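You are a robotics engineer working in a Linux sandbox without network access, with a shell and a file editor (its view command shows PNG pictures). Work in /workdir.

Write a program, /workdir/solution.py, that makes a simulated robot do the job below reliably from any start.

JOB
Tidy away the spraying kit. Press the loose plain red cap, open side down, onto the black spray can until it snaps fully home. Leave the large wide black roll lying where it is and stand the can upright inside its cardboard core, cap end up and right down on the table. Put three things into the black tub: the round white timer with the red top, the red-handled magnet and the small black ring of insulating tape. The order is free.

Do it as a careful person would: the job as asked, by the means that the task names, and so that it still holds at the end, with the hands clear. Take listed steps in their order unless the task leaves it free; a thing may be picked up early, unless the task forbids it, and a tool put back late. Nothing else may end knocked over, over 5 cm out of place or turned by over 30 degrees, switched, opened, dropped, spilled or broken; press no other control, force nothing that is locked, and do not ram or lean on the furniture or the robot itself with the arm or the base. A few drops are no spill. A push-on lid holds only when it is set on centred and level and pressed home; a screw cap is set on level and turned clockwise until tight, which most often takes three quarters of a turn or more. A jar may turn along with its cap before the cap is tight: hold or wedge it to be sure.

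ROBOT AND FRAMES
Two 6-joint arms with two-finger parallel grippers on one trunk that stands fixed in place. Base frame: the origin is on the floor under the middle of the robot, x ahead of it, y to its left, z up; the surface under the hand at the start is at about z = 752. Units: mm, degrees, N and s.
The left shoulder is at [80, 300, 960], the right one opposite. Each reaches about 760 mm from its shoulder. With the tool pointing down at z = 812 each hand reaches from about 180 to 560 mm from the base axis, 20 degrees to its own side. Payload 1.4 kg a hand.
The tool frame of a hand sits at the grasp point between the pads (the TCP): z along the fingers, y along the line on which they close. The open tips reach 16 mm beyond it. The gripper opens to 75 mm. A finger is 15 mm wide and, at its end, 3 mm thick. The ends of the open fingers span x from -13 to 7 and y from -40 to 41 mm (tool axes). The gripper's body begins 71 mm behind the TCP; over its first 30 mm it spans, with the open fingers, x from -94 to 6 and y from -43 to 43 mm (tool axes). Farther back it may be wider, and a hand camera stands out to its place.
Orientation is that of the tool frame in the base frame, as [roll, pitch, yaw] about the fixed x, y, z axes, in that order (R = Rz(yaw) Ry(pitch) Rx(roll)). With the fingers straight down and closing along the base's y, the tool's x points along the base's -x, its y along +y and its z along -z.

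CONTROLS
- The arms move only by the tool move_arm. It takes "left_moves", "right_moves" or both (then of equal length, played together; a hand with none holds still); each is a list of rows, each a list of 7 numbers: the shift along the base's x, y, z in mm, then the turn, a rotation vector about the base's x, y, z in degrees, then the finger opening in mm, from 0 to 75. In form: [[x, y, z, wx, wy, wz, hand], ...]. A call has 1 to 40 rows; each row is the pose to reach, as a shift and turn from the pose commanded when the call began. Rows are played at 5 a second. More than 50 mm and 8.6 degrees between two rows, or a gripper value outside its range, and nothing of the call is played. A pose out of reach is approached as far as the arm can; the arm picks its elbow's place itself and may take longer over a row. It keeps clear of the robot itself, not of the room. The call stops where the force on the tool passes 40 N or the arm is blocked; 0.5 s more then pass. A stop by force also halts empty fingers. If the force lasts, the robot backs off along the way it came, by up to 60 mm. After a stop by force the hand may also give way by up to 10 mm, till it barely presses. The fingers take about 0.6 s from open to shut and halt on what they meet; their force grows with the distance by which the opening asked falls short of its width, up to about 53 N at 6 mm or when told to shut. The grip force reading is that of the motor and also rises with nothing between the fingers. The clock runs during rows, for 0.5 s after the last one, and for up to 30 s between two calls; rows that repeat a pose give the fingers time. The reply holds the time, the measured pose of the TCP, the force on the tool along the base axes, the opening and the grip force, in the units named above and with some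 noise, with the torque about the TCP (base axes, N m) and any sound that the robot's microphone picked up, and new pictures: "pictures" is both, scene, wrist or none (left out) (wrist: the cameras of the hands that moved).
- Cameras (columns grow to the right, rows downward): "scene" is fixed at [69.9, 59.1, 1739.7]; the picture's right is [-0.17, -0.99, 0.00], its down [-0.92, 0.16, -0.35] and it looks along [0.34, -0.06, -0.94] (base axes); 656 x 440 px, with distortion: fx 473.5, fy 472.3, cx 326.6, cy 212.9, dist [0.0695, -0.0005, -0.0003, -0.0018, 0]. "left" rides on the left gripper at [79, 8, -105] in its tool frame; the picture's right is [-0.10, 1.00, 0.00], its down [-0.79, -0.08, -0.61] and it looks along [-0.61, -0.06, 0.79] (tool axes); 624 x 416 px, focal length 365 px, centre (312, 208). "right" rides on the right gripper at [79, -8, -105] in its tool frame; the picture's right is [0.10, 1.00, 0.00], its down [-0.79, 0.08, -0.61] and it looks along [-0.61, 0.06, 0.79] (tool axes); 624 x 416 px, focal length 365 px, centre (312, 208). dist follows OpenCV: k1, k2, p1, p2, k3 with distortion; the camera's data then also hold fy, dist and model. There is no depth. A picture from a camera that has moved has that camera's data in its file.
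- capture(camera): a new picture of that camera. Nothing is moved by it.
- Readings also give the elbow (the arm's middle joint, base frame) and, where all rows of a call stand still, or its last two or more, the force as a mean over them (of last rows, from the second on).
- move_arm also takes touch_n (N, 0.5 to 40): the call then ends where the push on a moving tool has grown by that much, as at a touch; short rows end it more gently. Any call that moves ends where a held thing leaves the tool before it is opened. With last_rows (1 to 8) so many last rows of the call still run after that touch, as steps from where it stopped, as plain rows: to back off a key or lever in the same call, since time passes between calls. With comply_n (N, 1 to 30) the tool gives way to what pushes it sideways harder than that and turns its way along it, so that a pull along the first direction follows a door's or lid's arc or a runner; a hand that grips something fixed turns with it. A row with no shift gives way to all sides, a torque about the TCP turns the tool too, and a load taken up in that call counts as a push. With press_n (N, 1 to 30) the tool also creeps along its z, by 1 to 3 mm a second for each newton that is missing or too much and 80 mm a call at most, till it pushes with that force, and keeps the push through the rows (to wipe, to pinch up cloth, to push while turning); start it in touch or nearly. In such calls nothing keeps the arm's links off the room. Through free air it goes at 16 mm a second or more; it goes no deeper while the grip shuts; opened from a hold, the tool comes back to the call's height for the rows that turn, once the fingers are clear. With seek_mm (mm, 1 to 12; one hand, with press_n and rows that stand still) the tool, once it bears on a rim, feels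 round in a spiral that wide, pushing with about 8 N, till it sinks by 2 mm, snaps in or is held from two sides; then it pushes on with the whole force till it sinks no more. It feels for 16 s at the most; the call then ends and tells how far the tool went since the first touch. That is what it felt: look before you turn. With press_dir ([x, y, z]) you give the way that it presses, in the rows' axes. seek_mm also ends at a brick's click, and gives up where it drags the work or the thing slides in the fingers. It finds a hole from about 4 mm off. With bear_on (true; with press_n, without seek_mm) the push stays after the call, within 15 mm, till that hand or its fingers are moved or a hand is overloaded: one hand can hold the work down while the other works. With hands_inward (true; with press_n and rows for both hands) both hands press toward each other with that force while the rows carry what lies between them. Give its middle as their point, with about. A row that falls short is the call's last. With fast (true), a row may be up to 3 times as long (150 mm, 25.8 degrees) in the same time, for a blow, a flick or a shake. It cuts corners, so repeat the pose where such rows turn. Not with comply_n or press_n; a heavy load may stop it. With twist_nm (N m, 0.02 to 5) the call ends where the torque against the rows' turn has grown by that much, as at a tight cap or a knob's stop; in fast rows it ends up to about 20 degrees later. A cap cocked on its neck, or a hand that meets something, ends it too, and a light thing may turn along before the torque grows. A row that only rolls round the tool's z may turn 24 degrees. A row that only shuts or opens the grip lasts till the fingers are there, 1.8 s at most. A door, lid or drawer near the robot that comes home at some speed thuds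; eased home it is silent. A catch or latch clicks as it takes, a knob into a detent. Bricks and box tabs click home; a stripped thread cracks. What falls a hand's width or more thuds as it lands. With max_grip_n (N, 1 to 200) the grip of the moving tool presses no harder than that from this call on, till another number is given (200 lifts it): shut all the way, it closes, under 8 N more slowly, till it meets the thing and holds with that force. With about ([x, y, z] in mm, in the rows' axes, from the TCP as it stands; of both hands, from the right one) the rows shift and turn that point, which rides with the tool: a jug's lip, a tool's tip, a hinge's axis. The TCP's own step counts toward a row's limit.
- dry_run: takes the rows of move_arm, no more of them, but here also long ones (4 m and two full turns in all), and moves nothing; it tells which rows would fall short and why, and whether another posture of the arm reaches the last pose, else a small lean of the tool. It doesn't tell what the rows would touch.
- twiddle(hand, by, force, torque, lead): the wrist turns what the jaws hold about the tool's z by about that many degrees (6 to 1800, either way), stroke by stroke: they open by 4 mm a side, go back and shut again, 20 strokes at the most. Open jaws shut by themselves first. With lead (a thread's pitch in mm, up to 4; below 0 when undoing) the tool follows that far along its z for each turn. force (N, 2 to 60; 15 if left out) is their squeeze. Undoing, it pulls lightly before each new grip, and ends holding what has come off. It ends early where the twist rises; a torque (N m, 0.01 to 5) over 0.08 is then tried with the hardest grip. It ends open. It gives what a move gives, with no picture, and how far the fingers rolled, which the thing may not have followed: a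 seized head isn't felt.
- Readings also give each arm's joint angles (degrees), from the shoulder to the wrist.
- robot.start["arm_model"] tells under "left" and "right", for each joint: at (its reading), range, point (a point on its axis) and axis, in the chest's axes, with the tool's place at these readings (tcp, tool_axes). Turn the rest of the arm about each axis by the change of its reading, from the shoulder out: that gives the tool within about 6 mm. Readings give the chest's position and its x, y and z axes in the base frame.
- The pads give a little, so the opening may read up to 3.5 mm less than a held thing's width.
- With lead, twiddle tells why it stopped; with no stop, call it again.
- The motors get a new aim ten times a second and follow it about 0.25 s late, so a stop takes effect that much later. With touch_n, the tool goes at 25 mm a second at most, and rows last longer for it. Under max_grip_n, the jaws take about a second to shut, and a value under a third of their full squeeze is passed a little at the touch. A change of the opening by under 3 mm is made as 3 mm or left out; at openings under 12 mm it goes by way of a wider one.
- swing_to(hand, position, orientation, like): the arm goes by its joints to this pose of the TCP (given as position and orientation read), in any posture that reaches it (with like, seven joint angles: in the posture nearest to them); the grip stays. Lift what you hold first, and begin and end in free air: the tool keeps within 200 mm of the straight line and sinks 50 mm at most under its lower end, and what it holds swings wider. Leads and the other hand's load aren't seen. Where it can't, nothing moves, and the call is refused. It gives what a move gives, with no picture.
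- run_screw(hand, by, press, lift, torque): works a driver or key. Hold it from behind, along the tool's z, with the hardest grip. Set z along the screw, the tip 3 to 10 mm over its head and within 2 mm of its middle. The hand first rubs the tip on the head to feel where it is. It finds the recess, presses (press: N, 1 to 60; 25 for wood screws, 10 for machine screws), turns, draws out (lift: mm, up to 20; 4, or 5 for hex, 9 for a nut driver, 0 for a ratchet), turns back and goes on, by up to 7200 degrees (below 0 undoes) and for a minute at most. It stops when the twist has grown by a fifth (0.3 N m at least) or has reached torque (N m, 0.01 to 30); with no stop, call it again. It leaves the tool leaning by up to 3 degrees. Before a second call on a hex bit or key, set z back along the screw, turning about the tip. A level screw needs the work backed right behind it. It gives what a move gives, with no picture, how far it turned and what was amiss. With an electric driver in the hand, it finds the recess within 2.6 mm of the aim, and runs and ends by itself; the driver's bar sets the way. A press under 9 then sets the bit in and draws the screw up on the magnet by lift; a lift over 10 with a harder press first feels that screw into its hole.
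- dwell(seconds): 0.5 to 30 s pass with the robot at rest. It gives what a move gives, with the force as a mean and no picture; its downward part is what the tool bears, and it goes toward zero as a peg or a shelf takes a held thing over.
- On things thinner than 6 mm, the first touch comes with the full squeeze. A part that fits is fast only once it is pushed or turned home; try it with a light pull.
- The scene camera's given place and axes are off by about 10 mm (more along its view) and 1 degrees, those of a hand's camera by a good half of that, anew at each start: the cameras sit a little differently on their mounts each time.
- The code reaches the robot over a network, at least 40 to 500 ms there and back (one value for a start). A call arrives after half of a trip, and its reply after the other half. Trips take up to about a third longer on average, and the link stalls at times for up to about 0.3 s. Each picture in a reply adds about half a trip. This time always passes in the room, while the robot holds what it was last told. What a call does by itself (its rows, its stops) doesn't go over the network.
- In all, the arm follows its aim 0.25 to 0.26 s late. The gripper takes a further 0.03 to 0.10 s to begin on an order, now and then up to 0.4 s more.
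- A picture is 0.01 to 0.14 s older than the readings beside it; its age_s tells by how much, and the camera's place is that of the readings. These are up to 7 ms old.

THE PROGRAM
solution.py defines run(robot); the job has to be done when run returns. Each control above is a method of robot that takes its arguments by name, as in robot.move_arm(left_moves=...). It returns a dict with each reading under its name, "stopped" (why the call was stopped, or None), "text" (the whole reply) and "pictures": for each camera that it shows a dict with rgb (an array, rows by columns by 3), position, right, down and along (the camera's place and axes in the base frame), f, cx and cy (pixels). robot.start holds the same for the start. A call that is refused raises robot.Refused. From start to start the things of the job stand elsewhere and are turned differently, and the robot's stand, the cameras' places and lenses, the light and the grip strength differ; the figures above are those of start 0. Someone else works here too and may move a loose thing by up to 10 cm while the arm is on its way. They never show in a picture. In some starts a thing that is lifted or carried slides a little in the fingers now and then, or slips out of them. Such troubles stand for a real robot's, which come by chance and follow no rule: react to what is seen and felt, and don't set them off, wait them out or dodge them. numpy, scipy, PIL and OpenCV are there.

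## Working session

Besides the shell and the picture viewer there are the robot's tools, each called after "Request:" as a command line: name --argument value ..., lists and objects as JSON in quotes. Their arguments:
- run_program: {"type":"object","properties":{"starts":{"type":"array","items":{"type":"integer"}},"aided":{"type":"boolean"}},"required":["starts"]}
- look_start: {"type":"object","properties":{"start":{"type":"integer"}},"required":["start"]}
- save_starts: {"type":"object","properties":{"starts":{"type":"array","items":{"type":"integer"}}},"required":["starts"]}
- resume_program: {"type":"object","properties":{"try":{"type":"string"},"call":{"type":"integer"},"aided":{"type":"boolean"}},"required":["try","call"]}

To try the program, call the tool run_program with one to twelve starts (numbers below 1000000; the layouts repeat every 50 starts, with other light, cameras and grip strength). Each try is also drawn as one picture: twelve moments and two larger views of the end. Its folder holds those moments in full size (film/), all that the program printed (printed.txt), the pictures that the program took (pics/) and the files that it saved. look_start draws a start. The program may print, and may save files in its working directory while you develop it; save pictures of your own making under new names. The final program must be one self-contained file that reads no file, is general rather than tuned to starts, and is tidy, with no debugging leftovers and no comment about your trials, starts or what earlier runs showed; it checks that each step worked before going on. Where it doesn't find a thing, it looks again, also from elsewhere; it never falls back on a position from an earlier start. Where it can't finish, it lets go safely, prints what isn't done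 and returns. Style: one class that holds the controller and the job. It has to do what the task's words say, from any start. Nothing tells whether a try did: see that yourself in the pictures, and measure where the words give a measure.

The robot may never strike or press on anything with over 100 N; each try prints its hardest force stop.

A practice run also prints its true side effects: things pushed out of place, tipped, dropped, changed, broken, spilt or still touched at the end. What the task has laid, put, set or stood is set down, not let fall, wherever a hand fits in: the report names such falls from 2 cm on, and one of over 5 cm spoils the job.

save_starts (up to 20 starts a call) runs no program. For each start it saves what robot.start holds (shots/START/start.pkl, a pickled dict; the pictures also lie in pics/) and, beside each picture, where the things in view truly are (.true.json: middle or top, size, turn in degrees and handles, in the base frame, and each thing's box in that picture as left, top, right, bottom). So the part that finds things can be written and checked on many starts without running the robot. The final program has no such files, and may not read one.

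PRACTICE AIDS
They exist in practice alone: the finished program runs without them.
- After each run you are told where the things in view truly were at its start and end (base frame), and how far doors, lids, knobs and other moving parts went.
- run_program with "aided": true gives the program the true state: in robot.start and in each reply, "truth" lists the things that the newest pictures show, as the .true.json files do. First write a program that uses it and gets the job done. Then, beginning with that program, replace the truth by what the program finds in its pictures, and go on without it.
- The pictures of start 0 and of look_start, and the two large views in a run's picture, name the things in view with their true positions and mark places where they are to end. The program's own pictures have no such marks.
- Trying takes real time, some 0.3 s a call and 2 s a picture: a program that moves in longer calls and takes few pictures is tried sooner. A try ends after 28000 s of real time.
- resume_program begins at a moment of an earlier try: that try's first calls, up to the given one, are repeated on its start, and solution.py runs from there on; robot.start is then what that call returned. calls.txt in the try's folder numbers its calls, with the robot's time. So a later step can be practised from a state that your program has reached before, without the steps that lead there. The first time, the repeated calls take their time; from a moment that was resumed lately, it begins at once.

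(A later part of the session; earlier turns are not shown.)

```bash
cd /workdir && cat src/p1.py
```

```text
"""Tidy away the spraying kit.

The things are found by fitting their outlines to the pictures. The same fits tell how far the
cameras and hands are from where the robot reads them. Each move is planned against a model of the
hands and the things, and is checked in a new picture afterwards.

Units are mm, degrees and N. A pose is a 4 x 4 matrix, and a thing's origin is the middle of its foot.
"""

import contextlib
import itertools
import math
from collections import Counter
from types import SimpleNamespace as Record

import cv2
import numpy as np

TABLE = 750.0
SIDE = {"left": 1, "right": -1}


# ---------------------------------------------------------------------------------------- poses

def pose(position=(0, 0, 0), turn=(0, 0, 0)):
    """The pose with this position and rotation vector."""
    result = np.eye(4)
    result[:3, :3] = cv2.Rodrigues(np.radians(np.asarray(turn, float)))[0]
    result[:3, 3] = position
    return result


def nudge(six):
    return pose(six[:3], six[3:])


def parts(frame):
    """Position and rotation vector of a pose: the reverse of nudge."""
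    return np.concatenate([frame[:3, 3], np.degrees(cv2.Rodrigues(frame[:3, :3])[0][:, 0])])


def inverse(frame):
    result = np.eye(4)
    result[:3, :3] = frame[:3, :3].T
    result[:3, 3] = -frame[:3, 3] @ frame[:3, :3]
    return result


def carry(frame, points):
    return points @ frame[:3, :3].T + frame[:3, 3]


def shifted(frame, shift):
    result = frame.copy()
    result[:3, 3] += shift
    return result


def raised(frame, height):
    return shifted(frame, (0, 0, height))


def yawed(position, yaw):
    return pose(position, (0, 0, yaw))


def yaw_of(frame):
    """The heading of a pose, read from its y axis."""
    return math.degrees(math.atan2(-frame[0, 1], frame[1, 1]))


def leaning(position, heading, tilt):
    """A tool pose whose fingers close level and lean from straight down toward the heading."""
    return yawed(position, heading) @ pose(turn=(0, 180 - tilt, 0))


def apart(one, other):
    return float(np.linalg.norm(one[:3, 3] - other[:3, 3]))


def adjoint(frame):
    """Turns a nudge in the axes of frame into the same nudge in its parent's axes."""
    rotation = frame[:3, :3]
    lever = np.cross(frame[:3, 3], rotation.T).T * math.pi / 180
    return np.block([[rotation, lever], [np.zeros((3, 3)), rotation]])


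def tidy_pose(position, axes):
    """The pose nearest to three rounded axes."""
    left, _, right = np.linalg.svd(np.array(axes, float).T)
    result = pose(position)
    result[:3, :3] = left @ right
    return result


# ----------------------------------------------------------------------------------------- arms

LINKS = np.array([(60, 0, 960), (20, 0, 0), (0, 0, 264), (-60, 0, 245), (0, 0, 74), (0, 0, 0)], float)
REST = np.array([0, 0, 0, 0, 90, 0])
TOOL = np.array([43.9, 0, 166.4])
JOINT_LOW = np.array([-148, -88, 14, -88, 2, -118])
JOINT_HIGH = np.array([173, 118, 175, 88, 178, 118])
JOINT_STIFFNESS = np.array([80, 80, 80, 10, 10, 10]) * 1000  # N mm per radian

# What lies between an arm's readings and the truth: joint offsets, sag of joints 2 to 5 for each
# 100 mm of overhang, a nudge of the arm's foot and a shift of the tool.
ARM_MEAN = np.array([0, 0, 0, 0, 0, 0, 0.05, 0, 0.3, 0.3, 0, 0, 0, 0, -0.8, 0, 0, 0, 0])
ARM_SPREAD = np.array([0.8, 0.6, 0.6, 3, 3, 3, 0.15, 0.15, 0.3, 0.3, 10, 10, 10, 0.3, 0.4, 0.1, 1.5, 1.5, 1.5])


def joint_axes(hand):
    side = SIDE[hand]
    return np.array([(0, 0, -side), (0, 1, 0), (0, 1, 0), (0, 1, 0), (-side, 0, 0), (0, 0, -side)], float)


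def arm_foot(hand):
    return np.array([60, 300.0 * SIDE[hand], 960])


def stand_gap(points):
    """How far points are from the plate that the arms stand on, and from the arms' feet."""
    x, y, z = points[:, 0], np.abs(points[:, 1]), points[:, 2]
    beyond = np.maximum([(x - 162, y - 434, z - 862), (np.hypot(x - 60, y - 300) - 68, 0 * y, z - 1010)], 0)
    return np.linalg.norm(beyond, axis=1).min(0)


def behind_stand(points, eye):
    """Which points the stand's plate hides from an eye above it."""
    shares = (np.arange(792, 860, 16)[:, None] - points[:, 2]) / np.maximum(eye[2] - points[:, 2], 1)
    gaps = stand_gap((points + shares[..., None] * (eye - points)).reshape(-1, 3)).reshape(shares.shape)
    return ((0 < shares) & (shares < 1) & (gaps < 2)).any(0)


def bearing(hand, point):
    """The heading from an arm's foot to a point."""
    x, y = point[:2] - arm_foot(hand)[:2]
    return math.degrees(math.atan2(y, x))


def span_to(placed):
    """How far a pose is from the nearer arm's foot."""
    return min(math.dist(placed[:2, 3], arm_foot(hand)[:2]) for hand in SIDE)


def joint_frames(hand, joints):
    """The frames of the six joints and, last, that of the tool."""
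    frames = [pose((0, 300 * SIDE[hand], 0))]
    for link, axis, angle in zip(LINKS, joint_axes(hand), joints - REST):
        frames.append(frames[-1] @ pose(link, axis * angle))
    return frames[1:] + [frames[-1] @ pose(TOOL)]


def solve_joints(hand, tool):
    """The joint angles for a tool pose, elbow up. Out of reach, the elbow gets a value below its range."""
    side = SIDE[hand]
    x, y, z = tool[:3, 3] - tool[:3, :3] @ TOOL - arm_foot(hand)
    swing = math.atan2(y, x)
    cos, sin = math.cos(swing), math.sin(swing)
    ahead, across, up = np.array([(cos, sin, 0), (-sin, cos, 0), (0, 0, 1)]) @ tool[:3, :3]
    pitch = math.atan2(ahead[2], up[2]) % math.tau
    sway, roll = math.asin(max(-1, min(1, -across[2]))), math.atan2(across[0], across[1])
    out, height = math.hypot(x, y) - 20 - 74 * math.sin(pitch), z - 74 * math.cos(pitch)
    upper, fore = 264, math.hypot(60, 245)
    cosine = (out ** 2 + height ** 2 - upper ** 2 - fore ** 2) / (2 * upper * fore)
    bend = math.acos(max(-1, cosine)) if cosine <= 1 else 1 - cosine
    shoulder = math.atan2(out, height) - math.atan2(fore * math.sin(bend), upper + fore * math.cos(bend))
    elbow = bend + math.atan2(60, 245)
    return np.degrees([-side * swing, shoulder, elbow, pitch - shoulder - elbow,
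                       math.pi / 2 - side * sway, -side * roll])


def joint_room(joints):
    """How far the joints are from the ends of their ranges. For the elbow, the reach that is left counts."""
    rooms = np.minimum(joints - JOINT_LOW, JOINT_HIGH - joints)
    bend = joints[2] - JOINT_LOW[2]
    rooms[2] = min(rooms[2], bend * abs(bend) / 51 - 7)
    return float(rooms.min())


def tamed(joints):
    """The nearest posture within the joints' ranges in which the elbow can't snap through."""
    lack = max(0, 29 - joints[2])
    return np.clip(joints + lack * np.array([0, -0.49, 1, -0.51, 0, 0]), JOINT_LOW + 1, JOINT_HIGH - 1)


def overhangs(joints):
    """How far the arm's weight hangs out from joints 2 to 5, in units of 100 mm."""
    _, shoulder, elbow, wrist, sway, _ = np.radians(joints)
    pitch = shoulder + elbow + wrist
    hand_out = (74 + 70 * math.sin(sway)) * math.sin(pitch)
    fore_out = hand_out + 245 * math.sin(shoulder + elbow) - 60 * math.cos(shoulder + elbow)
    return np.array([fore_out + 264 * math.sin(shoulder), fore_out, hand_out, -70 * math.cos(sway) * math.cos(pitch)]) / 100


def joint_errors(joints, errors):
    """Offset and sag of each joint in this posture."""
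    return errors[:6] + np.concatenate([[0], errors[6:10] * overhangs(joints), [0]])


def joint_stick(joints):
    """How far friction holds each joint back from its aim."""
    return np.array([0.22, *np.maximum(0.15 * overhangs(joints)[:2], 0.3), 0.27, 0.25, 0.25])


def joint_give(hand, joints):
    """How far each joint's aim has to be ahead for the tool to bear one newton."""
    *frames, tool = joint_frames(hand, joints)
    levers = [np.cross(frame[:3, :3] @ axis, (tool - frame)[:3, 3])[2] for frame, axis in zip(frames, joint_axes(hand))]
    return np.degrees(levers / JOINT_STIFFNESS)


def foot_error(hand, errors):
    return pose(arm_foot(hand)) @ nudge(errors[10:16]) @ pose(-arm_foot(hand))


def true_tool(hand, joints, errors):
    """Where the tool is when the joints read these angles."""
    tool = joint_frames(hand, joints + joint_errors(joints, errors))[-1]
    return foot_error(hand, errors) @ tool @ pose(errors[16:])


def read_joints(hand, tool, errors):
    """What the joints read when the tool is at this pose."""
    joints = solve_joints(hand, inverse(foot_error(hand, errors)) @ tool @ pose(-errors[16:]))
    return joints - joint_errors(joints - errors[:6], errors)


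# --------------------------------------------------------------------------------------- shapes

# An edge is known by what lies on its inner side. A faint one helps a fit, but need not show.
RED, DARK, LIGHT, WHITE, ANY, FAINT, NONE = range(7)


def make_shape(profile, core=(0, 0), gap=3.0):
    """A profile of (radius, height, outline up to the next point, ring edge) swept round a rectangle."""
    table = np.array(profile, float)
    corners = table[:, :2]
    radius, height = corners.max(0)
    solid = np.zeros((680, 240), np.uint8)
    closed = corners if corners[-1, 1] == 0 else np.vstack([corners, (0, 0)])
    cv2.fillPoly(solid, [np.round((closed + (0, 60)) * 2).astype(np.int32)], 1)
    shadow = np.maximum.accumulate(solid[::-1])[::-1]

    def distances(mask):
        outside, inside = (cv2.distanceTransform(m, cv2.DIST_L2, cv2.DIST_MASK_PRECISE) for m in (1 - mask, mask))
        return (outside - inside) / 2

    count = 4 * max(4, round(math.pi * radius / 2 / gap))
    angles = (np.arange(count) + 0.5) * math.tau / count
    normals = np.column_stack([np.cos(angles), np.sin(angles)])
    centres = np.sign(normals) * core
    for axis, sign in itertools.product((0, 1), (-1, 1)):
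        normal, along = np.eye(2)[axis] * sign, np.eye(2)[1 - axis]
        steps = np.linspace(-1, 1, int(2 * core[1 - axis] / gap))[:, None]
        centres = np.vstack([centres, (normal + steps * along) * core])
        normals = np.vstack([normals, normal + 0 * steps])
    shape = Record(corners=corners, outlines=table[:, 2].astype(int), rings=table[:, 3].astype(int),
                   core=np.array(core, float), gap=gap, radius=radius, height=height, arc=count,
                   centres=centres, normals=normals, solid=distances(solid), shadow=distances(shadow),
                   reach=radius + math.hypot(*core))
    levels = np.linspace(0, height, int(height / 16) + 2)
    widths = [(solid[int(2 * level) + 120 - (level > 0)].nonzero()[0].max()) / 2 for level in levels]
    shape.skin = np.vstack([ring_points(shape, width, level)[::3] for width, level in zip(widths, levels)])
    return shape


def ring_points(shape, radius, height):
    return np.column_stack([shape.centres + shape.normals * radius, np.full(len(shape.normals), height)])


def distance(shape, field, points):
    """Signed distance from points, in the shape's axes, to its solid or to its shadow from above."""
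    x = np.maximum(np.abs(points[..., 0]) - shape.core[0], 0)
    y = np.maximum(np.abs(points[..., 1]) - shape.core[1], 0)
    column = np.minimum(2 * np.sqrt(x * x + y * y), field.shape[1] - 1)
    row = np.clip(2 * points[..., 2] + 120, 0, field.shape[0] - 1)
    return field[row.astype(int), column.astype(int)]


def hides(shape, points, eye):
    """Which points the shape hides from the eye."""
    rays = eye - points
    lengths = np.linalg.norm(rays, axis=1, keepdims=True)
    rays = rays / lengths
    span = math.hypot(shape.height / 2, shape.reach)
    nearest = (((0, 0, shape.height / 2) - points) * rays).sum(1, keepdims=True)
    first, last = np.maximum(nearest - span, 0.8), np.minimum(nearest + span, lengths)
    steps = first + np.maximum(last - first, 0) * np.linspace(0, 1, 70) ** 1.5
    return (distance(shape, shape.solid, points[:, None] + rays[:, None] * steps[..., None]) < -1.1).any(1)


def make_edges(groups):
    """Joins groups of (points, tangents, inward directions, kind)."""
    groups = [(p, np.broadcast_to(t, p.shape), np.broadcast_to(i, p.shape), np.full(len(p), k))
              for p, t, i, k in groups if k != NONE]
    return Record(**dict(zip(("points", "tangents", "inward", "kinds"), map(np.concatenate, zip(*groups)))))


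def some_edges(edges, chosen):
    return Record(**{key: values[chosen] for key, values in vars(edges).items()})


def shape_edges(shape, eye):
    """The outline and the ring edges that a shape shows to an eye."""
    spans = np.diff(shape.corners, axis=0)
    lengths = np.linalg.norm(spans, axis=1)
    slopes = spans / lengths[:, None]
    eye_out = ((eye[:2] - shape.centres) * shape.normals).sum(1)
    facing = [rise * (eye_out - r) - run * (eye[2] - z) for (r, z), (run, rise) in zip(shape.corners, slopes)]
    nowhere = np.zeros(len(eye_out), bool)
    fronts = [nowhere] + [f > 0 for f in facing] + [nowhere]
    normals = np.column_stack([shape.normals, 0 * eye_out])
    tangents, up = np.cross((0, 0, 1), normals), np.array([0, 0, 1])
    groups = []
    for i, (r, z) in enumerate(shape.corners):
        if r == 0:
            continue
        thinned = np.arange(len(normals)) % (1 if shape.core.any() else max(1, int(0.7 * shape.radius / r))) == 0
        before, after, onward = fronts[i], fronts[i + 1], slopes[i % len(slopes)]
        for chosen, kind, (run, rise) in ((before & ~after, shape.outlines[i - 1], -slopes[i - 1]),
                                          (after & ~before, shape.outlines[i], onward),
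                                          (before & after, shape.rings[i], onward)):
            chosen = chosen & thinned
            groups.append((ring_points(shape, r, z)[chosen], tangents[chosen], normals[chosen] * run + up * rise, kind))
    for i, (run, rise) in enumerate(slopes):
        count = int(lengths[i] / shape.gap + 0.5)
        here, beside = facing[i][:shape.arc], np.roll(facing[i][:shape.arc], -1)
        for j in np.nonzero((here * beside < 0) & (rise > 0.05))[0]:
            share = here[j] / (here[j] - beside[j])
            normal = normals[j] * (1 - share) + normals[(j + 1) % shape.arc] * share
            normal /= np.linalg.norm(normal)
            r, z = (shape.corners[i] + spans[i] * (np.arange(count)[:, None] + 0.5) / max(count, 1)).T
            points = np.append(shape.centres[j], 0) + np.outer(r, normal) + np.outer(z, up)
            groups.append((points, normal * run + up * rise, up * run - normal * rise, shape.outlines[i]))
    edges = make_edges(groups)
    # Seen at a glancing angle, a red top mirrors the room and its far edge is lost.
    mirrored = (edges.kinds == RED) & (edges.points[:, 2] > shape.height - 5) & (edges.points[:, :2] @ eye[:2] < 0)
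    mirrored &= eye[2] - shape.height < 0.35 * math.hypot(*eye[:2])
    edges = some_edges(edges, ~mirrored & ~hides(shape, edges.points, eye))
    if shape.core.any() or WHITE in edges.kinds:
        # White tells only against the thing itself, and black only against something else.
        backed = hides(shape, edges.points, 4 * edges.points - 3 * eye)
        edges.kinds[(edges.kinds == WHITE) & ~backed] = ANY
< truncated lines 344-363 >
...5, 0, DARK, NONE), (30.65, 19, DARK, NONE), (20.6, 19, NONE, LIGHT),
                        (18.5, 19, NONE, NONE), (18.5, 0, NONE, NONE)]),
    "timer": make_shape([(31, 0, NONE, NONE), (31, 34, NONE, NONE), (30.5, 50.1, RED, RED), (27.8, 56.9, RED, NONE),
                         (19.9, 60.9, RED, NONE), (0, 62, RED, NONE)]),
    "magnet": make_shape([(20.6, 0, FAINT, NONE), (20.9, 9.5, FAINT, NONE), (6.7, 12.5, RED, RED), (6.5, 22.4, RED, NONE),
                          (11.4, 37, RED, NONE), (12.4, 62, RED, NONE), (8, 71, RED, NONE), (0, 71, RED, NONE)], gap=2),
    "tub": make_shape([(8.8, 0, DARK, NONE), (20.7, 79.3, DARK, NONE), (22.1, 80.1, DARK, NONE), (21.7, 85, DARK, NONE),
                       (17.5, 85, NONE, NONE), (6, TUB_FLOOR, NONE, NONE), (0, TUB_FLOOR, NONE, NONE)],
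                      core=(67, 39.5), gap=5),
}


# ---------------------------------------------------------------------------------------- hands

def box(xs, ys, zs):
    return list(itertools.product(xs, ys, zs))


def hand_pieces(hand, opening):
    """Convex pieces of the fingers and the gripper's body, in the tool's axes."""
    pieces = []
    for side in (-1, 1):
        finger = [[(6, 37.5, 16), (6, 40.5, 16), (-7, 37.5, 17), (6, 44.5, -9), (6, 37.5, -9), (-29, 38.3, -9)],
                  [(6, 44.5, -9), (6, 61, -49), (-29, 38.3, -9), (6, 38, -9)] + box((6, -82), (41, 61), (-68,))]
        if side < 0:
            finger += [box((6, -60), (0, 61), (-62.4, -70)), box((6, -60), (0, 32), (-62.4, -78))]
        pieces += [(np.array(piece) + (0, (opening - 75) / 2, 0)) * (1, side, 1) for piece in finger]
    pieces.append(np.array(box((-1, -90), (-43, 43), (-69, -90))))
    return [piece * (1, -SIDE[hand], 1) for piece in pieces]


def finger_edges(hand):
    """The edges that the open fingers show to their own camera."""
    lines = [((-1, 1), (6, 40.95, 12), (6, 44.3, -7), (0, -1, 0)),
             ((-1, 1), (6, 46.75, -15), (6, 58.85, -44), (0, -1, 0)),
             ((-1, 1), (-8.4, 37.2, 13), (-45.9, 39.4, -28), (0, 1, 0)),
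             ((-1, 1), (6, 38.2, 16), (6, 38.7, 16), (0, 0, -1)),
             ((-1,), (6, 60.8, -55), (6, 60.8, -65), (0, -1, 0)),
             ((1,), (2.5, 60.8, -61.8), (-24, 60.8, -61.8), (0, -1, 0)),
             ((-1,), (6, 25, -62.45), (6, 8, -62.45), (0, 0, -1)),
             ((1,), (-1.45, 2, -69), (-1.45, 16, -69), (0, 0, -1))]
    groups = []
    for sides, first, last, inward in lines:
        for side in sides:
            mirror = np.array([1, -side * SIDE[hand], 1])
            points = np.linspace(first, last, max(2, int(math.dist(first, last) / 2.5))) * mirror
            groups.append((points, (points[-1] - points[0]) / math.dist(first, last), inward * mirror, DARK))
    return make_edges(groups)


def camera_mount(hand):
    """The hand camera's pose in the tool's axes, as drawn."""
    side = SIDE[hand]
    axes = [(-0.098 * side, 0.995, 0), (-0.787, -0.077 * side, -0.612), (-0.609, -0.06 * side, 0.791)]
    return tidy_pose((79, 8 * side, -105), axes)


def hand_balls(hand, opening, mount):
    """Balls (x, y, z, radius) that cover the hand, its camera and its wrist, in the tool's axes."""
    balls = []
    for z in (15, 11, 6, 0, -7, -15, -24, -34, -44, -54, -62):
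        far = np.interp(z, (-54, -43, -28, 13, 16), (-91, -62, -46, -8.4, -5))
        outer = np.interp(z, (-49, -9, 16), (61, 44.5, 40.5))
        for x in np.linspace(6, far, 2 + int((6 - far) / 9)):
            thick = outer if z < -50 else np.interp(x, (far, 6), (max(40.5, outer - 10), outer))
            for y in [thick] + [37.5] * (z > -20 or x in (6, far)):
                balls += [(x, side * (y + (opening - 75) / 2), z, 0) for side in (-1, 1)]
    balls += [(*point, 9) for point in box(np.linspace(-3, -85, 7), np.linspace(-34, 34, 6), (-72,))]
    balls += [(-44, 0, z, 30) for z in range(-100, -200, -15)] + [(-105, 0, -170, 45)]
    eye = carry(mount, np.array([0, 0, -12.0]))
    balls += [(*point, 6) for point in np.linspace((-15, 0, eye[2] - 5), eye - (0, 0, 5), 14)] + [(*eye, 18)]
    return np.array(balls)


# ------------------------------------------------------------------------------------- pictures

CLOTH_TINT = np.array([1.04, 0.99, 0.97], np.float32)


def make_picture(shot, shrink=1):
    """A camera's reply, freed of its brightness and colour cast and made ready for fitting."""
    rgb = cv2.resize(np.asarray(shot["rgb"], np.float32), None, fx=1 / shrink, fy=1 / shrink, interpolation=cv2.INTER_AREA)
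    white = np.percentile(rgb.mean(2), 90)
    bright = rgb[rgb.mean(2) > 0.7 * white]
    rgb = rgb / (white * np.median(bright / bright.mean(1, keepdims=True), axis=0) / CLOTH_TINT)
    grey, redness = rgb.mean(2), rgb[..., 0] - rgb[..., 1:].max(2)
    red = (redness > 0.07) & (redness > 0.22 * rgb[..., 0])
    nearby = cv2.dilate(cv2.blur(grey, (5, 5)), np.ones((35, 35)))  # Under a bright light, black has a sheen.
    dark = (grey < np.maximum(0.5, 0.62 * nearby)) & (np.ptp(rgb, axis=2) < 0.06 + 0.25 * grey)
    return Record(placed=tidy_pose(shot["position"], [shot["right"], shot["down"], shot["along"]]),
                  focal=np.array([shot["f"], shot.get("fy", shot["f"])]) / shrink, bend=shot.get("dist"),
                  centre=np.array([shot["cx"], shot["cy"]]) / shrink - 0.5, rgb=rgb, on_hand=False,
                  free=np.ones(grey.shape, bool), jaws=Record(mask=np.zeros(grey.shape, bool), mount=pose(), opening=0),
                  layers=[(redness, red), (-grey, dark), (grey, None), (grey, grey > 0.65)] + [(grey, None)] * 2, slopes={})


def project(picture, points):
    """Pixels of points that are given in the camera's axes."""
    depth = np.maximum(points[..., 2], 1)
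    x, y = np.clip(points[..., 0] / depth, -5, 5), np.clip(points[..., 1] / depth, -5, 5)
    if picture.bend is not None:
        k1, k2, p1, p2, k3 = picture.bend
        r2 = np.minimum(x * x + y * y, 2)
        scale = 1 + r2 * (k1 + r2 * (k2 + r2 * k3))
        x, y = (x * scale + 2 * p1 * x * y + p2 * (r2 + 2 * x * x), y * scale + p1 * (r2 + 2 * y * y) + 2 * p2 * x * y)
    return np.stack([x, y], -1) * picture.focal + picture.centre


def look_up(image, pixels):
    """An image's values at pixels; zero outside."""
    grid = pixels.reshape(-1, pixels.shape[-2], 2).astype(np.float32)
    return cv2.remap(image, grid, None, cv2.INTER_LINEAR).reshape(pixels.shape[:-1] + image.shape[2:])


def in_view(picture, pixels, also=False):
    return look_up((picture.free | also).astype(np.float32), pixels) > 0.99


def edges_in_view(picture, points, stark):
    """Which edge points, given in the camera's axes, show. Stark ones between the fingers show against them."""
    pixels, jaws = project(picture, points), picture.jaws
    between = stark & (np.abs(carry(jaws.mount, points)[:, 1]) < jaws.opening / 2 + 2)
    return (points[:, 2] > 30) & np.where(between, in_view(picture, pixels, jaws.mask), in_view(picture, pixels))


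def cover(picture, points, grow):
    """The mask of the convex hull of points that are given in the camera's axes."""
    mask = np.zeros(picture.free.shape, np.uint8)
    hull = cv2.convexHull(np.round(project(picture, points)).astype(np.int32))
    cv2.fillConvexPoly(mask, hull, 1)
    cv2.polylines(mask, [hull], True, 1, max(1, int(2 * grow)))
    return mask > 0


def edge_pixels(picture, edges, placed):
    """Pixels and outward normals of the edges of a thing that is placed so before the camera."""
    pixels, along, inner = (project(picture, carry(placed, edges.points + 0.1 * step))
                            for step in (0, edges.tangents, edges.inward))
    normals = (along - pixels)[:, ::-1] * (-1, 1)
    normals /= np.maximum(np.linalg.norm(normals, axis=1, keepdims=True), 1e-9)
    return pixels, normals * np.where(((inner - pixels) * normals).sum(1) > 0, -1, 1)[:, None]


def contrast(picture, pixels, normals, kinds, blur):
    """The slope of each edge's own colour across it and along it, at pixels of shape (..., edges, 2)."""
    height = picture.free.shape[0]
    if blur not in picture.slopes:
        stack = []
        for kind, (layer, coloured) in enumerate(picture.layers):
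            smooth = cv2.GaussianBlur(layer, (0, 0), blur)
            weight = (picture.free | picture.jaws.mask & (kind == RED)).astype(np.float32)
            if coloured is not None:
                weight *= cv2.dilate(coloured.astype(np.uint8), np.ones((5 + 2 * int(blur),) * 2))
            weight[[0, -1]] = 0
            stack.append(np.dstack([cv2.Sobel(smooth, -1, *order, scale=-1 / 8) * weight for order in ((1, 0), (0, 1))]))
        picture.slopes[blur] = np.vstack(stack)
    rows = np.clip(pixels[..., 1], 0, height - 1) + kinds * height
    slope = look_up(picture.slopes[blur], np.stack([pixels[..., 0], rows], -1))
    across = slope[..., 0] * normals[:, 0] + slope[..., 1] * normals[:, 1]
    along = np.abs(slope[..., 0] * normals[:, 1] - slope[..., 1] * normals[:, 0])
    return np.where(kinds >= ANY, np.abs(across), across), along


def evidence(picture, pixels, normals, kinds, blur, lenience=2.0):
    """From 0 to 1: how well the picture bears out these edges. With little lenience, every kind has to show."""
    across, along = contrast(picture, pixels, normals, kinds, blur)
    strength = np.maximum(across - 1.5 * along, 0) * math.hypot(blur, 1) * np.where(kinds == ANY, 0.6, 1)
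    members = (kinds[:, None] == np.unique(kinds)).astype(np.float32)
    counts = members.sum(0)
    means = strength / (strength + 0.02) @ members / counts
    weights = np.minimum(counts, 12) * np.where(np.unique(kinds) == FAINT, 0.15, 1)
    return np.exp(np.log(means + lenience) @ weights / weights.sum()) - lenience


def edge_offsets(picture, pixels, normals, kinds, reach):
    """How far out the nearest fitting step in colour lies from each pixel, and a weight for it."""
    steps = np.arange(-reach - 1, reach + 2)
    across, along = contrast(picture, pixels + normals * steps[:, None, None], normals, kinds, 0.7)
    middle = across[1:-1]
    peaks = (middle >= across[:-2]) & (middle >= across[2:]) & (middle > along[1:-1])
    best = (np.sqrt(np.abs(middle)) * peaks * np.exp(-0.6 * (steps[1:-1, None] / reach) ** 2)).argmax(0)
    each = np.arange(len(pixels))
    before, peak, after = (across[best + i, each] for i in range(3))
    fine = np.clip(0.5 * (before - after) / np.minimum(before - 2 * peak + after, -1e-9), -0.5, 0.5)
    return steps[best + 1] + fine, np.clip((peak - 0.008) / 0.03, 0, 1) * peaks[best, each]


def pixel_motion(picture, points, placed):
    """How the pixels of points move with a nudge of the thing."""
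    pixels = project(picture, carry(placed, points))
    return np.stack([(project(picture, carry(placed @ nudge(step), points)) - pixels) * 100
                     for step in np.eye(6) / 100], -1)


def rough_search(picture, edges, placed, covariance):
    """The nudge that brings the edges onto the picture's, sought along the two least certain ways."""
    pixels, normals = edge_pixels(picture, edges, placed)
    motion, root = pixel_motion(picture, edges.points, placed), np.linalg.cholesky(covariance)
    _, sizes, ways = np.linalg.svd((motion.mean(0) @ root))
    step = 1.5 if sizes[0] < 8 else 3
    ranges = [np.arange(-count, count + 1) * step / size for size in sizes for count in [int(3.3 * size / step)]]
    grid = np.stack(np.meshgrid(*ranges), -1).reshape(-1, 2)
    nudges = grid @ ways[:2] @ root.T
    moved = pixels + (nudges @ motion.reshape(-1, 6).T).reshape(len(nudges), -1, 2)
    scores = evidence(picture, moved, normals, edges.kinds, 1.2 if step < 2 else 2.4)
    return nudges[(scores - 0.008 * (grid ** 2).sum(1)).argmax()]


def fit_outline(picture, edges_at, expected, covariance):
    """Fits a thing's pose before the camera, from the expected one. None where too little of it is in view."""
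    edges = edges_at(expected)
    if len(edges.points) < 12:
        return None
    change, prior = rough_search(picture, edges, expected, covariance), np.linalg.inv(covariance)
    for reach in (7, 5, 3, 2, 2):
        placed = expected @ nudge(change)
        edges = edges_at(placed) if reach > 2 else edges
        if len(edges.points) < 12:
            return None
        pixels, normals = edge_pixels(picture, edges, placed)
        offsets, weights = edge_offsets(picture, pixels, normals, edges.kinds, reach)
        motion = (pixel_motion(picture, edges.points, placed) * normals[..., None]).sum(1)
        step = np.zeros(6)
        for _ in range(3):
            robust = weights / (1 + ((motion @ step - offsets) / (0.3 * reach)) ** 2) / (0.35 * reach) ** 2
            step = np.linalg.solve(motion.T @ (motion * robust[:, None]) + prior,
                                   motion.T @ (robust * offsets) - prior @ change)
        change = change + step
    # What all edges of one picture have in common is no better known for there being many of them.
    scale = picture.focal[0] / np.linalg.norm(placed[:3, 3])
    common = np.column_stack([motion * (0.4, 0.4, 0.4, 0.7, 0.7, 0.4), 0.8 * normals,
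                              np.full(len(offsets), math.hypot(0.3, 0.3 * scale))])
    trust = robust * min(1, 40 / len(offsets)) / (1 + (0.4 * scale) ** 2)
    system = np.column_stack([common, motion, motion @ step - offsets]) * np.sqrt(trust)[:, None]
    reduced = np.linalg.qr(np.vstack([system, np.eye(9, 16)]), mode="r")[9:15, 9:]
    placed = expected @ nudge(change)
    outline = *edge_pixels(picture, edges, placed), edges.kinds
    return Record(placed=placed, rows=reduced[:, :6], misfit=reduced[:, 6], edges=len(offsets),
                  swell=float(robust @ (offsets - motion @ step) / (robust.sum() + 1e-6)),
                  score=float(evidence(picture, *outline, 1.2)), strict=float(evidence(picture, *outline, 1.2, 0.1)))


def sweep(picture, camera, shape, rests, places):
    """For each place on the table, how well the picture shows the shape there, and in which rest pose."""
    to_camera = inverse(camera)
    scores = np.zeros((len(rests), len(places)))
    tile = 0.15 * np.linalg.norm(places.mean(0) - camera[:3, 3])
    _, tiles = np.unique(np.floor(places[:, :2] / tile), axis=0, return_inverse=True)
    for number in range(tiles.max() + 1):
        chosen = np.nonzero(tiles.ravel() == number)[0]
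        middle = places[chosen].mean(0)
        for i, rest in enumerate(rests):
            placed = to_camera @ shifted(rest, middle)
            edges = shape_edges(shape, inverse(placed)[:3, 3])
            strides = 1 + np.bincount(edges.kinds)[edges.kinds] // 36
            edges = some_edges(edges, np.arange(len(strides)) % strides == 0)
            points = carry(placed, edges.points) + ((places[chosen] - middle) @ camera[:3, :3])[:, None]
            normals = edge_pixels(picture, edges, placed)[1]
            scores[i, chosen] = evidence(picture, project(picture, points), normals, edges.kinds, 1.2, 0.1)
    return scores.max(0), scores.argmax(0)
```

```bash
cd /workdir && sed -n 338,368p src/p1.py; cat src/p2.py | head -290
```

```text
    mirrored &= eye[2] - shape.height < 0.35 * math.hypot(*eye[:2])
    edges = some_edges(edges, ~mirrored & ~hides(shape, edges.points, eye))
    if shape.core.any() or WHITE in edges.kinds:
        # White tells only against the thing itself, and black only against something else.
        backed = hides(shape, edges.points, 4 * edges.points - 3 * eye)
        edges.kinds[(edges.kinds == WHITE) & ~backed] = ANY
        edges = some_edges(edges, (edges.kinds != DARK) | ~backed)
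    return edges


CAP_SEAT = 147.0
TUB_FLOOR = 3.0
CAP_PROFILE = [(32.1, 0, RED, RED), (31.7, 46.8, RED, NONE), (30.6, 49.5, RED, NONE), (28.2, 51, RED, NONE),
               (0, 51, RED, NONE)]
CAN_TOP = [(32.2, 128, ANY, NONE), (32.2, 140.5, ANY, NONE), (31.3, 145.5, ANY, ANY), (24.9, 158.1, ANY, NONE),
           (15.7, 164.4, NONE, NONE), (15.5, 167, NONE, NONE), (7.4, 167, WHITE, NONE), (7, 179, WHITE, WHITE),
           (0, 179, WHITE, NONE)]
SHAPES = {
    "cap": make_shape(CAP_PROFILE),
    # The can's sides help to find it, but the label on them would mislead a close fit.
    "whole can": make_shape([(31.8, 0, ANY, NONE)] + CAN_TOP),
    "can": make_shape([(31.8, 0, ANY, NONE), (32.2, 10, NONE, NONE)] + CAN_TOP),
    "capped can": make_shape([(31.8, 0, FAINT, NONE)] + [(r, CAP_SEAT + z, *kinds) for r, z, *kinds in CAP_PROFILE]),
    "roll": make_shape([(57.05, 0, DARK, NONE), (57.05, 48, DARK, NONE), (41.2, 48, NONE, LIGHT),
                        (38.1, 48, NONE, NONE), (38.1, 0, NONE, NONE)]),
    "tape": make_shape([(30.65, 0, DARK, NONE), (30.65, 19, DARK, NONE), (20.6, 19, NONE, LIGHT),
                        (18.5, 19, NONE, NONE), (18.5, 0, NONE, NONE)]),
    "timer": make_shape([(31, 0, NONE, NONE), (31, 34, NONE, NONE), (30.5, 50.1, RED, RED), (27.8, 56.9, RED, NONE),
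                         (19.9, 60.9, RED, NONE), (0, 62, RED, NONE)]),
    "magnet": make_shape([(20.6, 0, FAINT, NONE), (20.9, 9.5, FAINT, NONE), (6.7, 12.5, RED, RED), (6.5, 22.4, RED, NONE),
                          (11.4, 37, RED, NONE), (12.4, 62, RED, NONE), (8, 71, RED, NONE), (0, 71, RED, NONE)], gap=2),


# --------------------------------------------------------------------------------------- grasps

LOOSE = ("magnet", "tape", "timer")
NAMES = ("tub", "roll", "cap", "timer", "tape", "can", "magnet")
HOSTS = {"cap": "can", "magnet": "tub", "tape": "tub", "timer": "tub", "tub": "tub", "can": "roll"}
SQUEEZE = {"cap": 8, "can": 30, "timer": 20, "magnet": 25, "tape": 15, "tub": 25}
WEIGHT = {"cap": 0.2, "can": 3.5, "timer": 1.1, "magnet": 1.4, "tape": 0.3, "tub": 0}
SURE = {"tub": 0.55, "roll": 0.49, "cap": 0.55, "timer": 0.55, "tape": 0.55, "can": 0.47, "magnet": 0.49}
SIDE_HOLDS = {"cap": (33, 64, 75), "can": (105, 65, 75), "timer": (30, 62, 75), "magnet": (42, 24, 48)}  # Height, width, opening.
AMPLE = 15
TUB_HOME = 42
TUB_FAR = 610
FETCH_SPANS = ((600, 9), (588, 3), (570, 1), (550, 0))  # Each with its cost.
CLUTTER_TOP = TABLE + 55
MAP_CORNER, MAP_CELL, MAP_CELLS = np.array([-100.0, -900.0]), 5.0, (220, 360)


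def grasps(name):
    """Ways to hold an upright thing: the tool's pose in its axes, the width held, the openings to take and leave it."""
    found = []
    for tilt in range(0, 70, 5):
        cos, sin = math.cos(math.radians(tilt)), math.sin(math.radians(tilt))
        ahead, low = min(3, 4 + 6 * cos - 16 * sin), 5 + 16 * cos + 6 * sin
        below_top = min(52, (54 - (32 + ahead) * sin) / cos)
        ways = {"cap": [((ahead, 0, 33), 64, 75, 75, 0.25 * abs(tilt - 15))],
                "can": [((min(ahead, -1), 0, CAP_SEAT + 51 - below_top), 65, 75, 75, 0)],
                "timer": [((ahead, 0, 38), 62, 75, 71, 0), ((ahead, 0, 48), 62, 75, 71, 1)],
                "magnet": [((ahead, 0, 52), 24, 48, 36, 0), ((ahead, 0, 62), 24, 48, 36, 2)],
                "tape": [((max(-5, tilt / 6 - 11.5), side, low), 14, 38, 24, 0) for side in (-23.5, 23.5)]
                + [((ahead - 3, 0, low), 61, 75, 70, 0)]}[name]
        found += [Record(tool=leaning(place, 0, tilt), width=width, take=take, leave=leave, cost=cost + 0.06 * abs(tilt - 20),
                         lift=SHAPES["capped can" if name == "can" else name].height - place[2] + 38)
                  for place, width, take, leave, cost in ways]
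    return sorted(found, key=lambda grasp: grasp.cost)


def side_grasps(name):
    """Ways to hold a thing that lies on its side, with the hand either way round."""
    height, width, opening = SIDE_HOLDS[name]
    tilts = (75, 80, 90, 105) if name == "can" else (50, 55, 60, 75, 90, 105)
    return [Record(tool=leaning((0, 0, height), 0, tilt) @ pose((0, 0, -back), (0, 0, roll)), width=width,
                   take=opening, leave=opening, lift=60, cost=back / 2)
            for tilt, roll, back in box(tilts, (0, 180), (0, 4))]


def side_rests(shape):
    """The poses of a round thing that lies on its side with its middle over the origin, and its x axis down."""
    rest = pose(turn=(0, 99 if shape is SHAPES["magnet"] else 90, 0)) @ pose((0, 0, -shape.height / 2))
    rest[2, 3] -= carry(rest, np.insert(shape.corners, 1, 0, axis=1))[:, 2].min()
    return [yawed((0, 0, 0), yaw) @ rest for yaw in range(0, 360, 15)]


def is_upright(placed):
    return placed[2, 2] > 0.7


def pinches():
    """Ways to hold the tub by its rim, with the fingers along the wall and sloping as it does."""
    tub, found = SHAPES["tub"], []
    for place, normal in zip(ring_points(tub, 19.6, tub.height - 5), tub.normals):
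        corner = np.abs(normal).min() > 0.01
        for side, tilt in itertools.product((-1, 1), range(20, 75, 5)):
            tip_depth = 16 * math.cos(math.radians(tilt)) + 6 * math.sin(math.radians(tilt))
            wall = yawed(place, math.degrees(math.atan2(normal[1], normal[0])) - 90 * side) @ pose(turn=(-8 * side, 0, 0))
            found.append(Record(tool=wall @ leaning((-4, 0, tip_depth - 10), 0, tilt), width=7, take=28, leave=28, lift=40,
                                cost=0.06 * tilt + 2 * corner))
    return found


def blend(first, last, share):
    """The pose that lies this share of the way from first to last."""
    result = first @ pose(turn=share * parts(inverse(first) @ last)[3:])
    result[:3, 3] = first[:3, 3] + share * (last[:3, 3] - first[:3, 3])
    return result


def step_count(first, last, shift, turn):
    return math.ceil(max(apart(first, last) / shift, np.linalg.norm(parts(inverse(first) @ last)[3:]) / turn, 1))


def amended(record, **changes):
    return Record(**{**vars(record), **changes})


def best_of(options):
    return max(filter(None, options), key=lambda option: option.score, default=None)


class Job:
    """The controller, what it knows of the table, and the steps of the job."""

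    def __init__(self, robot):
        self.robot = robot
        self.readings = dict(robot.start)
        self.openings = {hand: 75.0 for hand in SIDE}
        self.leads = {hand: np.zeros(6) for hand in SIDE}
        self.borne = {hand: 0.0 for hand in SIDE}
        self.mounts = {hand: camera_mount(hand) for hand in SIDE}
        self.finger_shots = {hand: [robot.start["pictures"][hand]] for hand in SIDE}
        self.mean, self.spread, self.values = np.zeros((3, 0))
        self.covariance = np.zeros((0, 0))
        self.errors = {hand: self.add_unknowns(ARM_MEAN, ARM_SPREAD) for hand in SIDE}
        self.errors["scene"] = self.add_unknowns(np.zeros(6), (8, 8, 15, 1, 1, 1))
        self.sightings, self.calibrated = [], set()
        self.things, self.stowed, self.lost, self.hunches, self.newest = {}, {}, {}, {}, {}
        self.load = self.active = self.working_on = self.tub_home = self.open_table = self.spare_spots = None
        self.relays, self.mishaps, self.alarms, self.searches = Counter(), Counter(), Counter(), Counter()
        self.capped = self.snapped = False

    # ------------------------------------------------------------------------------ estimating

    def add_unknowns(self, mean, spread):
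        """Adds numbers to those that are estimated, and tells where they are kept."""
        first = len(self.mean)
        self.mean, self.values = np.append(self.mean, mean), np.append(self.values, mean)
        self.spread = np.append(self.spread, spread)
        known, self.covariance = self.covariance, np.diag(self.spread ** 2)
        self.covariance[:first, :first] = known
        return slice(first, len(self.mean))

    def note(self, name, placed, loose=5.0, sunk=0.5, shape=None):
        """Takes a thing to be at a new place, give or take loose mm along the table and sunk mm in height."""
        up = np.abs(placed[2, :3])
        spread = np.concatenate([loose + (sunk - loose) * up, 0.4 * sunk + loose * up * (name == "tub" or not is_upright(placed))])
        shape = shape or (self.things[name].shape if name in self.things else SHAPES[name])
        self.things[name] = Record(shape=shape, base=placed, at=self.add_unknowns(np.zeros(6), spread), sunk=sunk)

    def lose(self, name):
        """Gives up a thing's place, and keeps in mind where it was last."""
        self.lost[name] = self.place_of(name)
        del self.things[name]

    def place_of(self, name):
        if self.load and self.load.name == name:
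            return self.tool(self.load.hand) @ self.load.grip
        thing = self.things[name]
        return thing.base @ nudge(self.values[thing.at])

    def camera(self, view, errors=None):
        errors = self.values[self.errors[view.source]] if errors is None else errors
        if view.source == "scene":
            return view.given @ nudge(errors)
        return true_tool(view.source, view.joints, errors) @ self.mounts[view.source]

    def expect(self, view, thing):
        """A thing's pose before a camera, the unknowns that it depends on, and how it moves with them."""
        placed = inverse(self.camera(view)) @ thing.base @ nudge(self.values[thing.at])
        unknowns = np.r_[self.errors[view.source], thing.at]
        return placed, unknowns, np.hstack([-adjoint(inverse(placed)) @ view.motion, np.eye(6)])

    def estimate(self):
        """Brings all unknowns into line with all sightings; one that disagrees counts for less."""
        for _ in range(2):
            information = np.diag(self.spread ** -2.0)
            pull = (self.mean - self.values) / self.spread ** 2
            for view, thing, fit in self.sightings:
                placed, unknowns, motion = self.expect(view, thing)
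                misfit = fit.rows @ parts(inverse(fit.placed) @ placed) + fit.misfit
                rows = fit.rows @ motion
                fit.weight = 1 / (1 + misfit @ misfit / 16) if hasattr(fit, "weight") else 1
                information[np.ix_(unknowns, unknowns)] += fit.weight * rows.T @ rows
                pull[unknowns] -= fit.weight * rows.T @ misfit
            self.covariance = np.linalg.inv(information)
            self.values = self.values + self.covariance @ pull

    # --------------------------------------------------------------------------------- looking

    def fit_mount(self, hand):
        """Finds how a hand's camera sits from the open fingers, dark in all of its pictures."""
        shots = self.finger_shots[hand]
        picture = make_picture({**shots[0], "rgb": np.max([shot["rgb"] for shot in shots], axis=0)})
        edges = finger_edges(hand)

        def edges_at(placed):
            return some_edges(edges, in_view(picture, project(picture, carry(placed, edges.points))))

        covariance = np.diag([5, 5, 5, 0.5, 0.5, 0.5]) ** 2
        fits = [fit_outline(picture, edges_at, inverse(camera_mount(hand) @ pose((0, 0, depth))), covariance)
                for depth in range(-12, 13, 4)]
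        self.mounts[hand] = inverse(best_of(fits).placed)

    def mask_hand(self, picture, hand):
        mount, opening = self.mounts[hand], self.readings[f"{hand}_opening"]
        pieces = hand_pieces(hand, opening)
        masks = np.array([cover(picture, carry(inverse(mount), piece), 5) for piece in pieces])
        body = masks[[piece[:, 2].max() < -60 for piece in pieces]].any(0)
        picture.on_hand, picture.free = True, ~masks.any(0)
        picture.jaws = Record(mask=~body, mount=mount, opening=opening)

    def mask_arms(self, picture, camera):
        cube = np.array(box((-42, 42), (-42, 42), (-42, 42)))
        for hand in SIDE:
            joints = self.joints(hand)
            frames = [inverse(camera) @ frame for frame in joint_frames(hand, joints)]
            for one, other in zip(frames[:4], frames[1:5]):
                picture.free &= ~cover(picture, np.vstack([carry(one, cube), carry(other, cube)]), 3)
            tool = inverse(camera) @ self.tool(hand)
            if self.load and self.load.hand == hand:
                picture.free &= ~cover(picture, carry(tool @ self.load.grip, self.things[self.load.name].shape.skin), 4)
            for piece in (np.vstack(hand_pieces(hand, self.openings[hand]) + [box((-140, 0), (-35, 35), (-135, -205))]),
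                          np.array(box((-20, 100), (-18, 18), (-105, -140)))):
                picture.free &= ~cover(picture, carry(tool, piece), 4)

    def take_view(self, source, shrink=1):
        """A new picture, without the robot's own parts, and the view that it was taken from."""
        shot = self.robot.capture(camera=source)["pictures"][source]
        picture = make_picture(shot, shrink)
        view = Record(source=source, given=picture.placed, joints=None if source == "scene" else self.joints(source))
        if source == "scene":
            self.mask_arms(picture, self.camera(view))
        else:
            if len(self.finger_shots[source]) < 4 and self.readings[f"{source}_opening"] > 74.6:
                self.finger_shots[source].append(shot)
                self.fit_mount(source)
            self.mask_hand(picture, source)
        errors, back = self.values[self.errors[source]], inverse(self.camera(view))
        view.motion = np.column_stack([parts(back @ self.camera(view, errors + step)) * 50
                                       for step in np.eye(len(errors)) / 50])
        return picture, view

    def edge_finder(self, picture, camera, name, shape, places=None, oval=0):
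        """A function that gives the edges of a thing that are in view, for any pose before the camera."""
        places = places or {other: self.place_of(other) for other in self.things}
        others = [(self.things[other].shape, inverse(place) @ camera) for other, place in places.items()
                  if other != name]

        def edges_at(placed):
            edges = shape_edges(shape, inverse(placed)[:3, 3])
            edges.points *= 1 + oval * (1 - edges.points[:, 2:] / shape.height) * (1, -1, 0)
            points = carry(placed, edges.points)
            shown = edges_in_view(picture, points, (edges.kinds == RED) & (name == "can"))
            if picture.on_hand:
                shown &= ~behind_stand(carry(camera, points), camera[:3, 3])
            for other, to_other in others:
                if shown.any():
                    shown[shown] = ~hides(other, carry(to_other, points[shown]), to_other[:3, 3])
            edges_at.share = shown.mean()
            return some_edges(edges, shown)

        return edges_at

    def track(self, picture, view, name):
        """Looks for a thing where it should be: True if it is there, False if not, None if out of view."""
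        thing = self.things[name]
        expected, unknowns, motion = self.expect(view, thing)
        covariance = motion @ self.covariance[np.ix_(unknowns, unknowns)] @ motion.T
        up = np.abs(thing.base[2, :3])
        slack = np.diag([*(3 - 2 * up), *(0.5 + 1.5 * up)])
        edges_at = self.edge_finder(picture, self.camera(view), name, thing.shape)
        edges_at(expected)
        share = edges_at.share
        vague = np.trace(covariance[:3, :3]) > 15 ** 2
        fit = share > (0.5 if vague else 0.2) and fit_outline(picture, edges_at, expected, covariance + slack ** 2)
        self.trace("track", view.source, name, share, fit, picture, edges_at, expected)
        if not fit or fit.score < (0.3 if name == "can" else 0.35) or vague and fit.strict < 0.4:
            return False if share > 0.5 else None
        misfit = fit.rows @ parts(inverse(fit.placed) @ expected) + fit.misfit
        if misfit @ np.linalg.solve(fit.rows @ covariance @ fit.rows.T + np.eye(6), misfit) > 30:
            if share < 0.4:
                return None
            self.note(name, self.place_of(name), loose=8, sunk=thing.sunk)
        self.sightings.append((view, self.things[name], fit))
        self.estimate()
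        return True

    def look(self, source):
        """Takes a picture and tells, for each thing, whether it shows where it should."""
        picture, view = self.take_view(source)
        held = self.load and self.load.name
        order = [name for name in ("roll", "cap", "timer", "tape", "tub", "magnet", "can") if name in self.things]
        seen = {held: self.check_load(picture)} if held and source == self.load.hand else {}
        for _ in range(2):
            seen.update({name: self.track(picture, view, name) for name in order if name != held and not seen.get(name)})
            if source in self.calibrated:
                break
        self.newest[source] = picture, view
        return seen

    def check_load(self, picture):
        """Measures how the held thing sits in the fingers: True if well, False if not, None if it is hidden."""
        load, shape = self.load, self.things[self.load.name].shape
        to_camera, to_grip = inverse(self.mounts[load.hand]), adjoint(inverse(load.grip))
        # The cap's open end goes oval in a grip.
        oval = max(0, 65 - self.readings[f"{load.hand}_opening"]) / 86 if load.name == "cap" else 0
        edges_at = self.edge_finder(picture, self.tool(load.hand) @ self.mounts[load.hand], load.name, shape, oval=oval)
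        edges_at(to_camera @ load.grip)
        if edges_at.share < 0.3:
            return None
```

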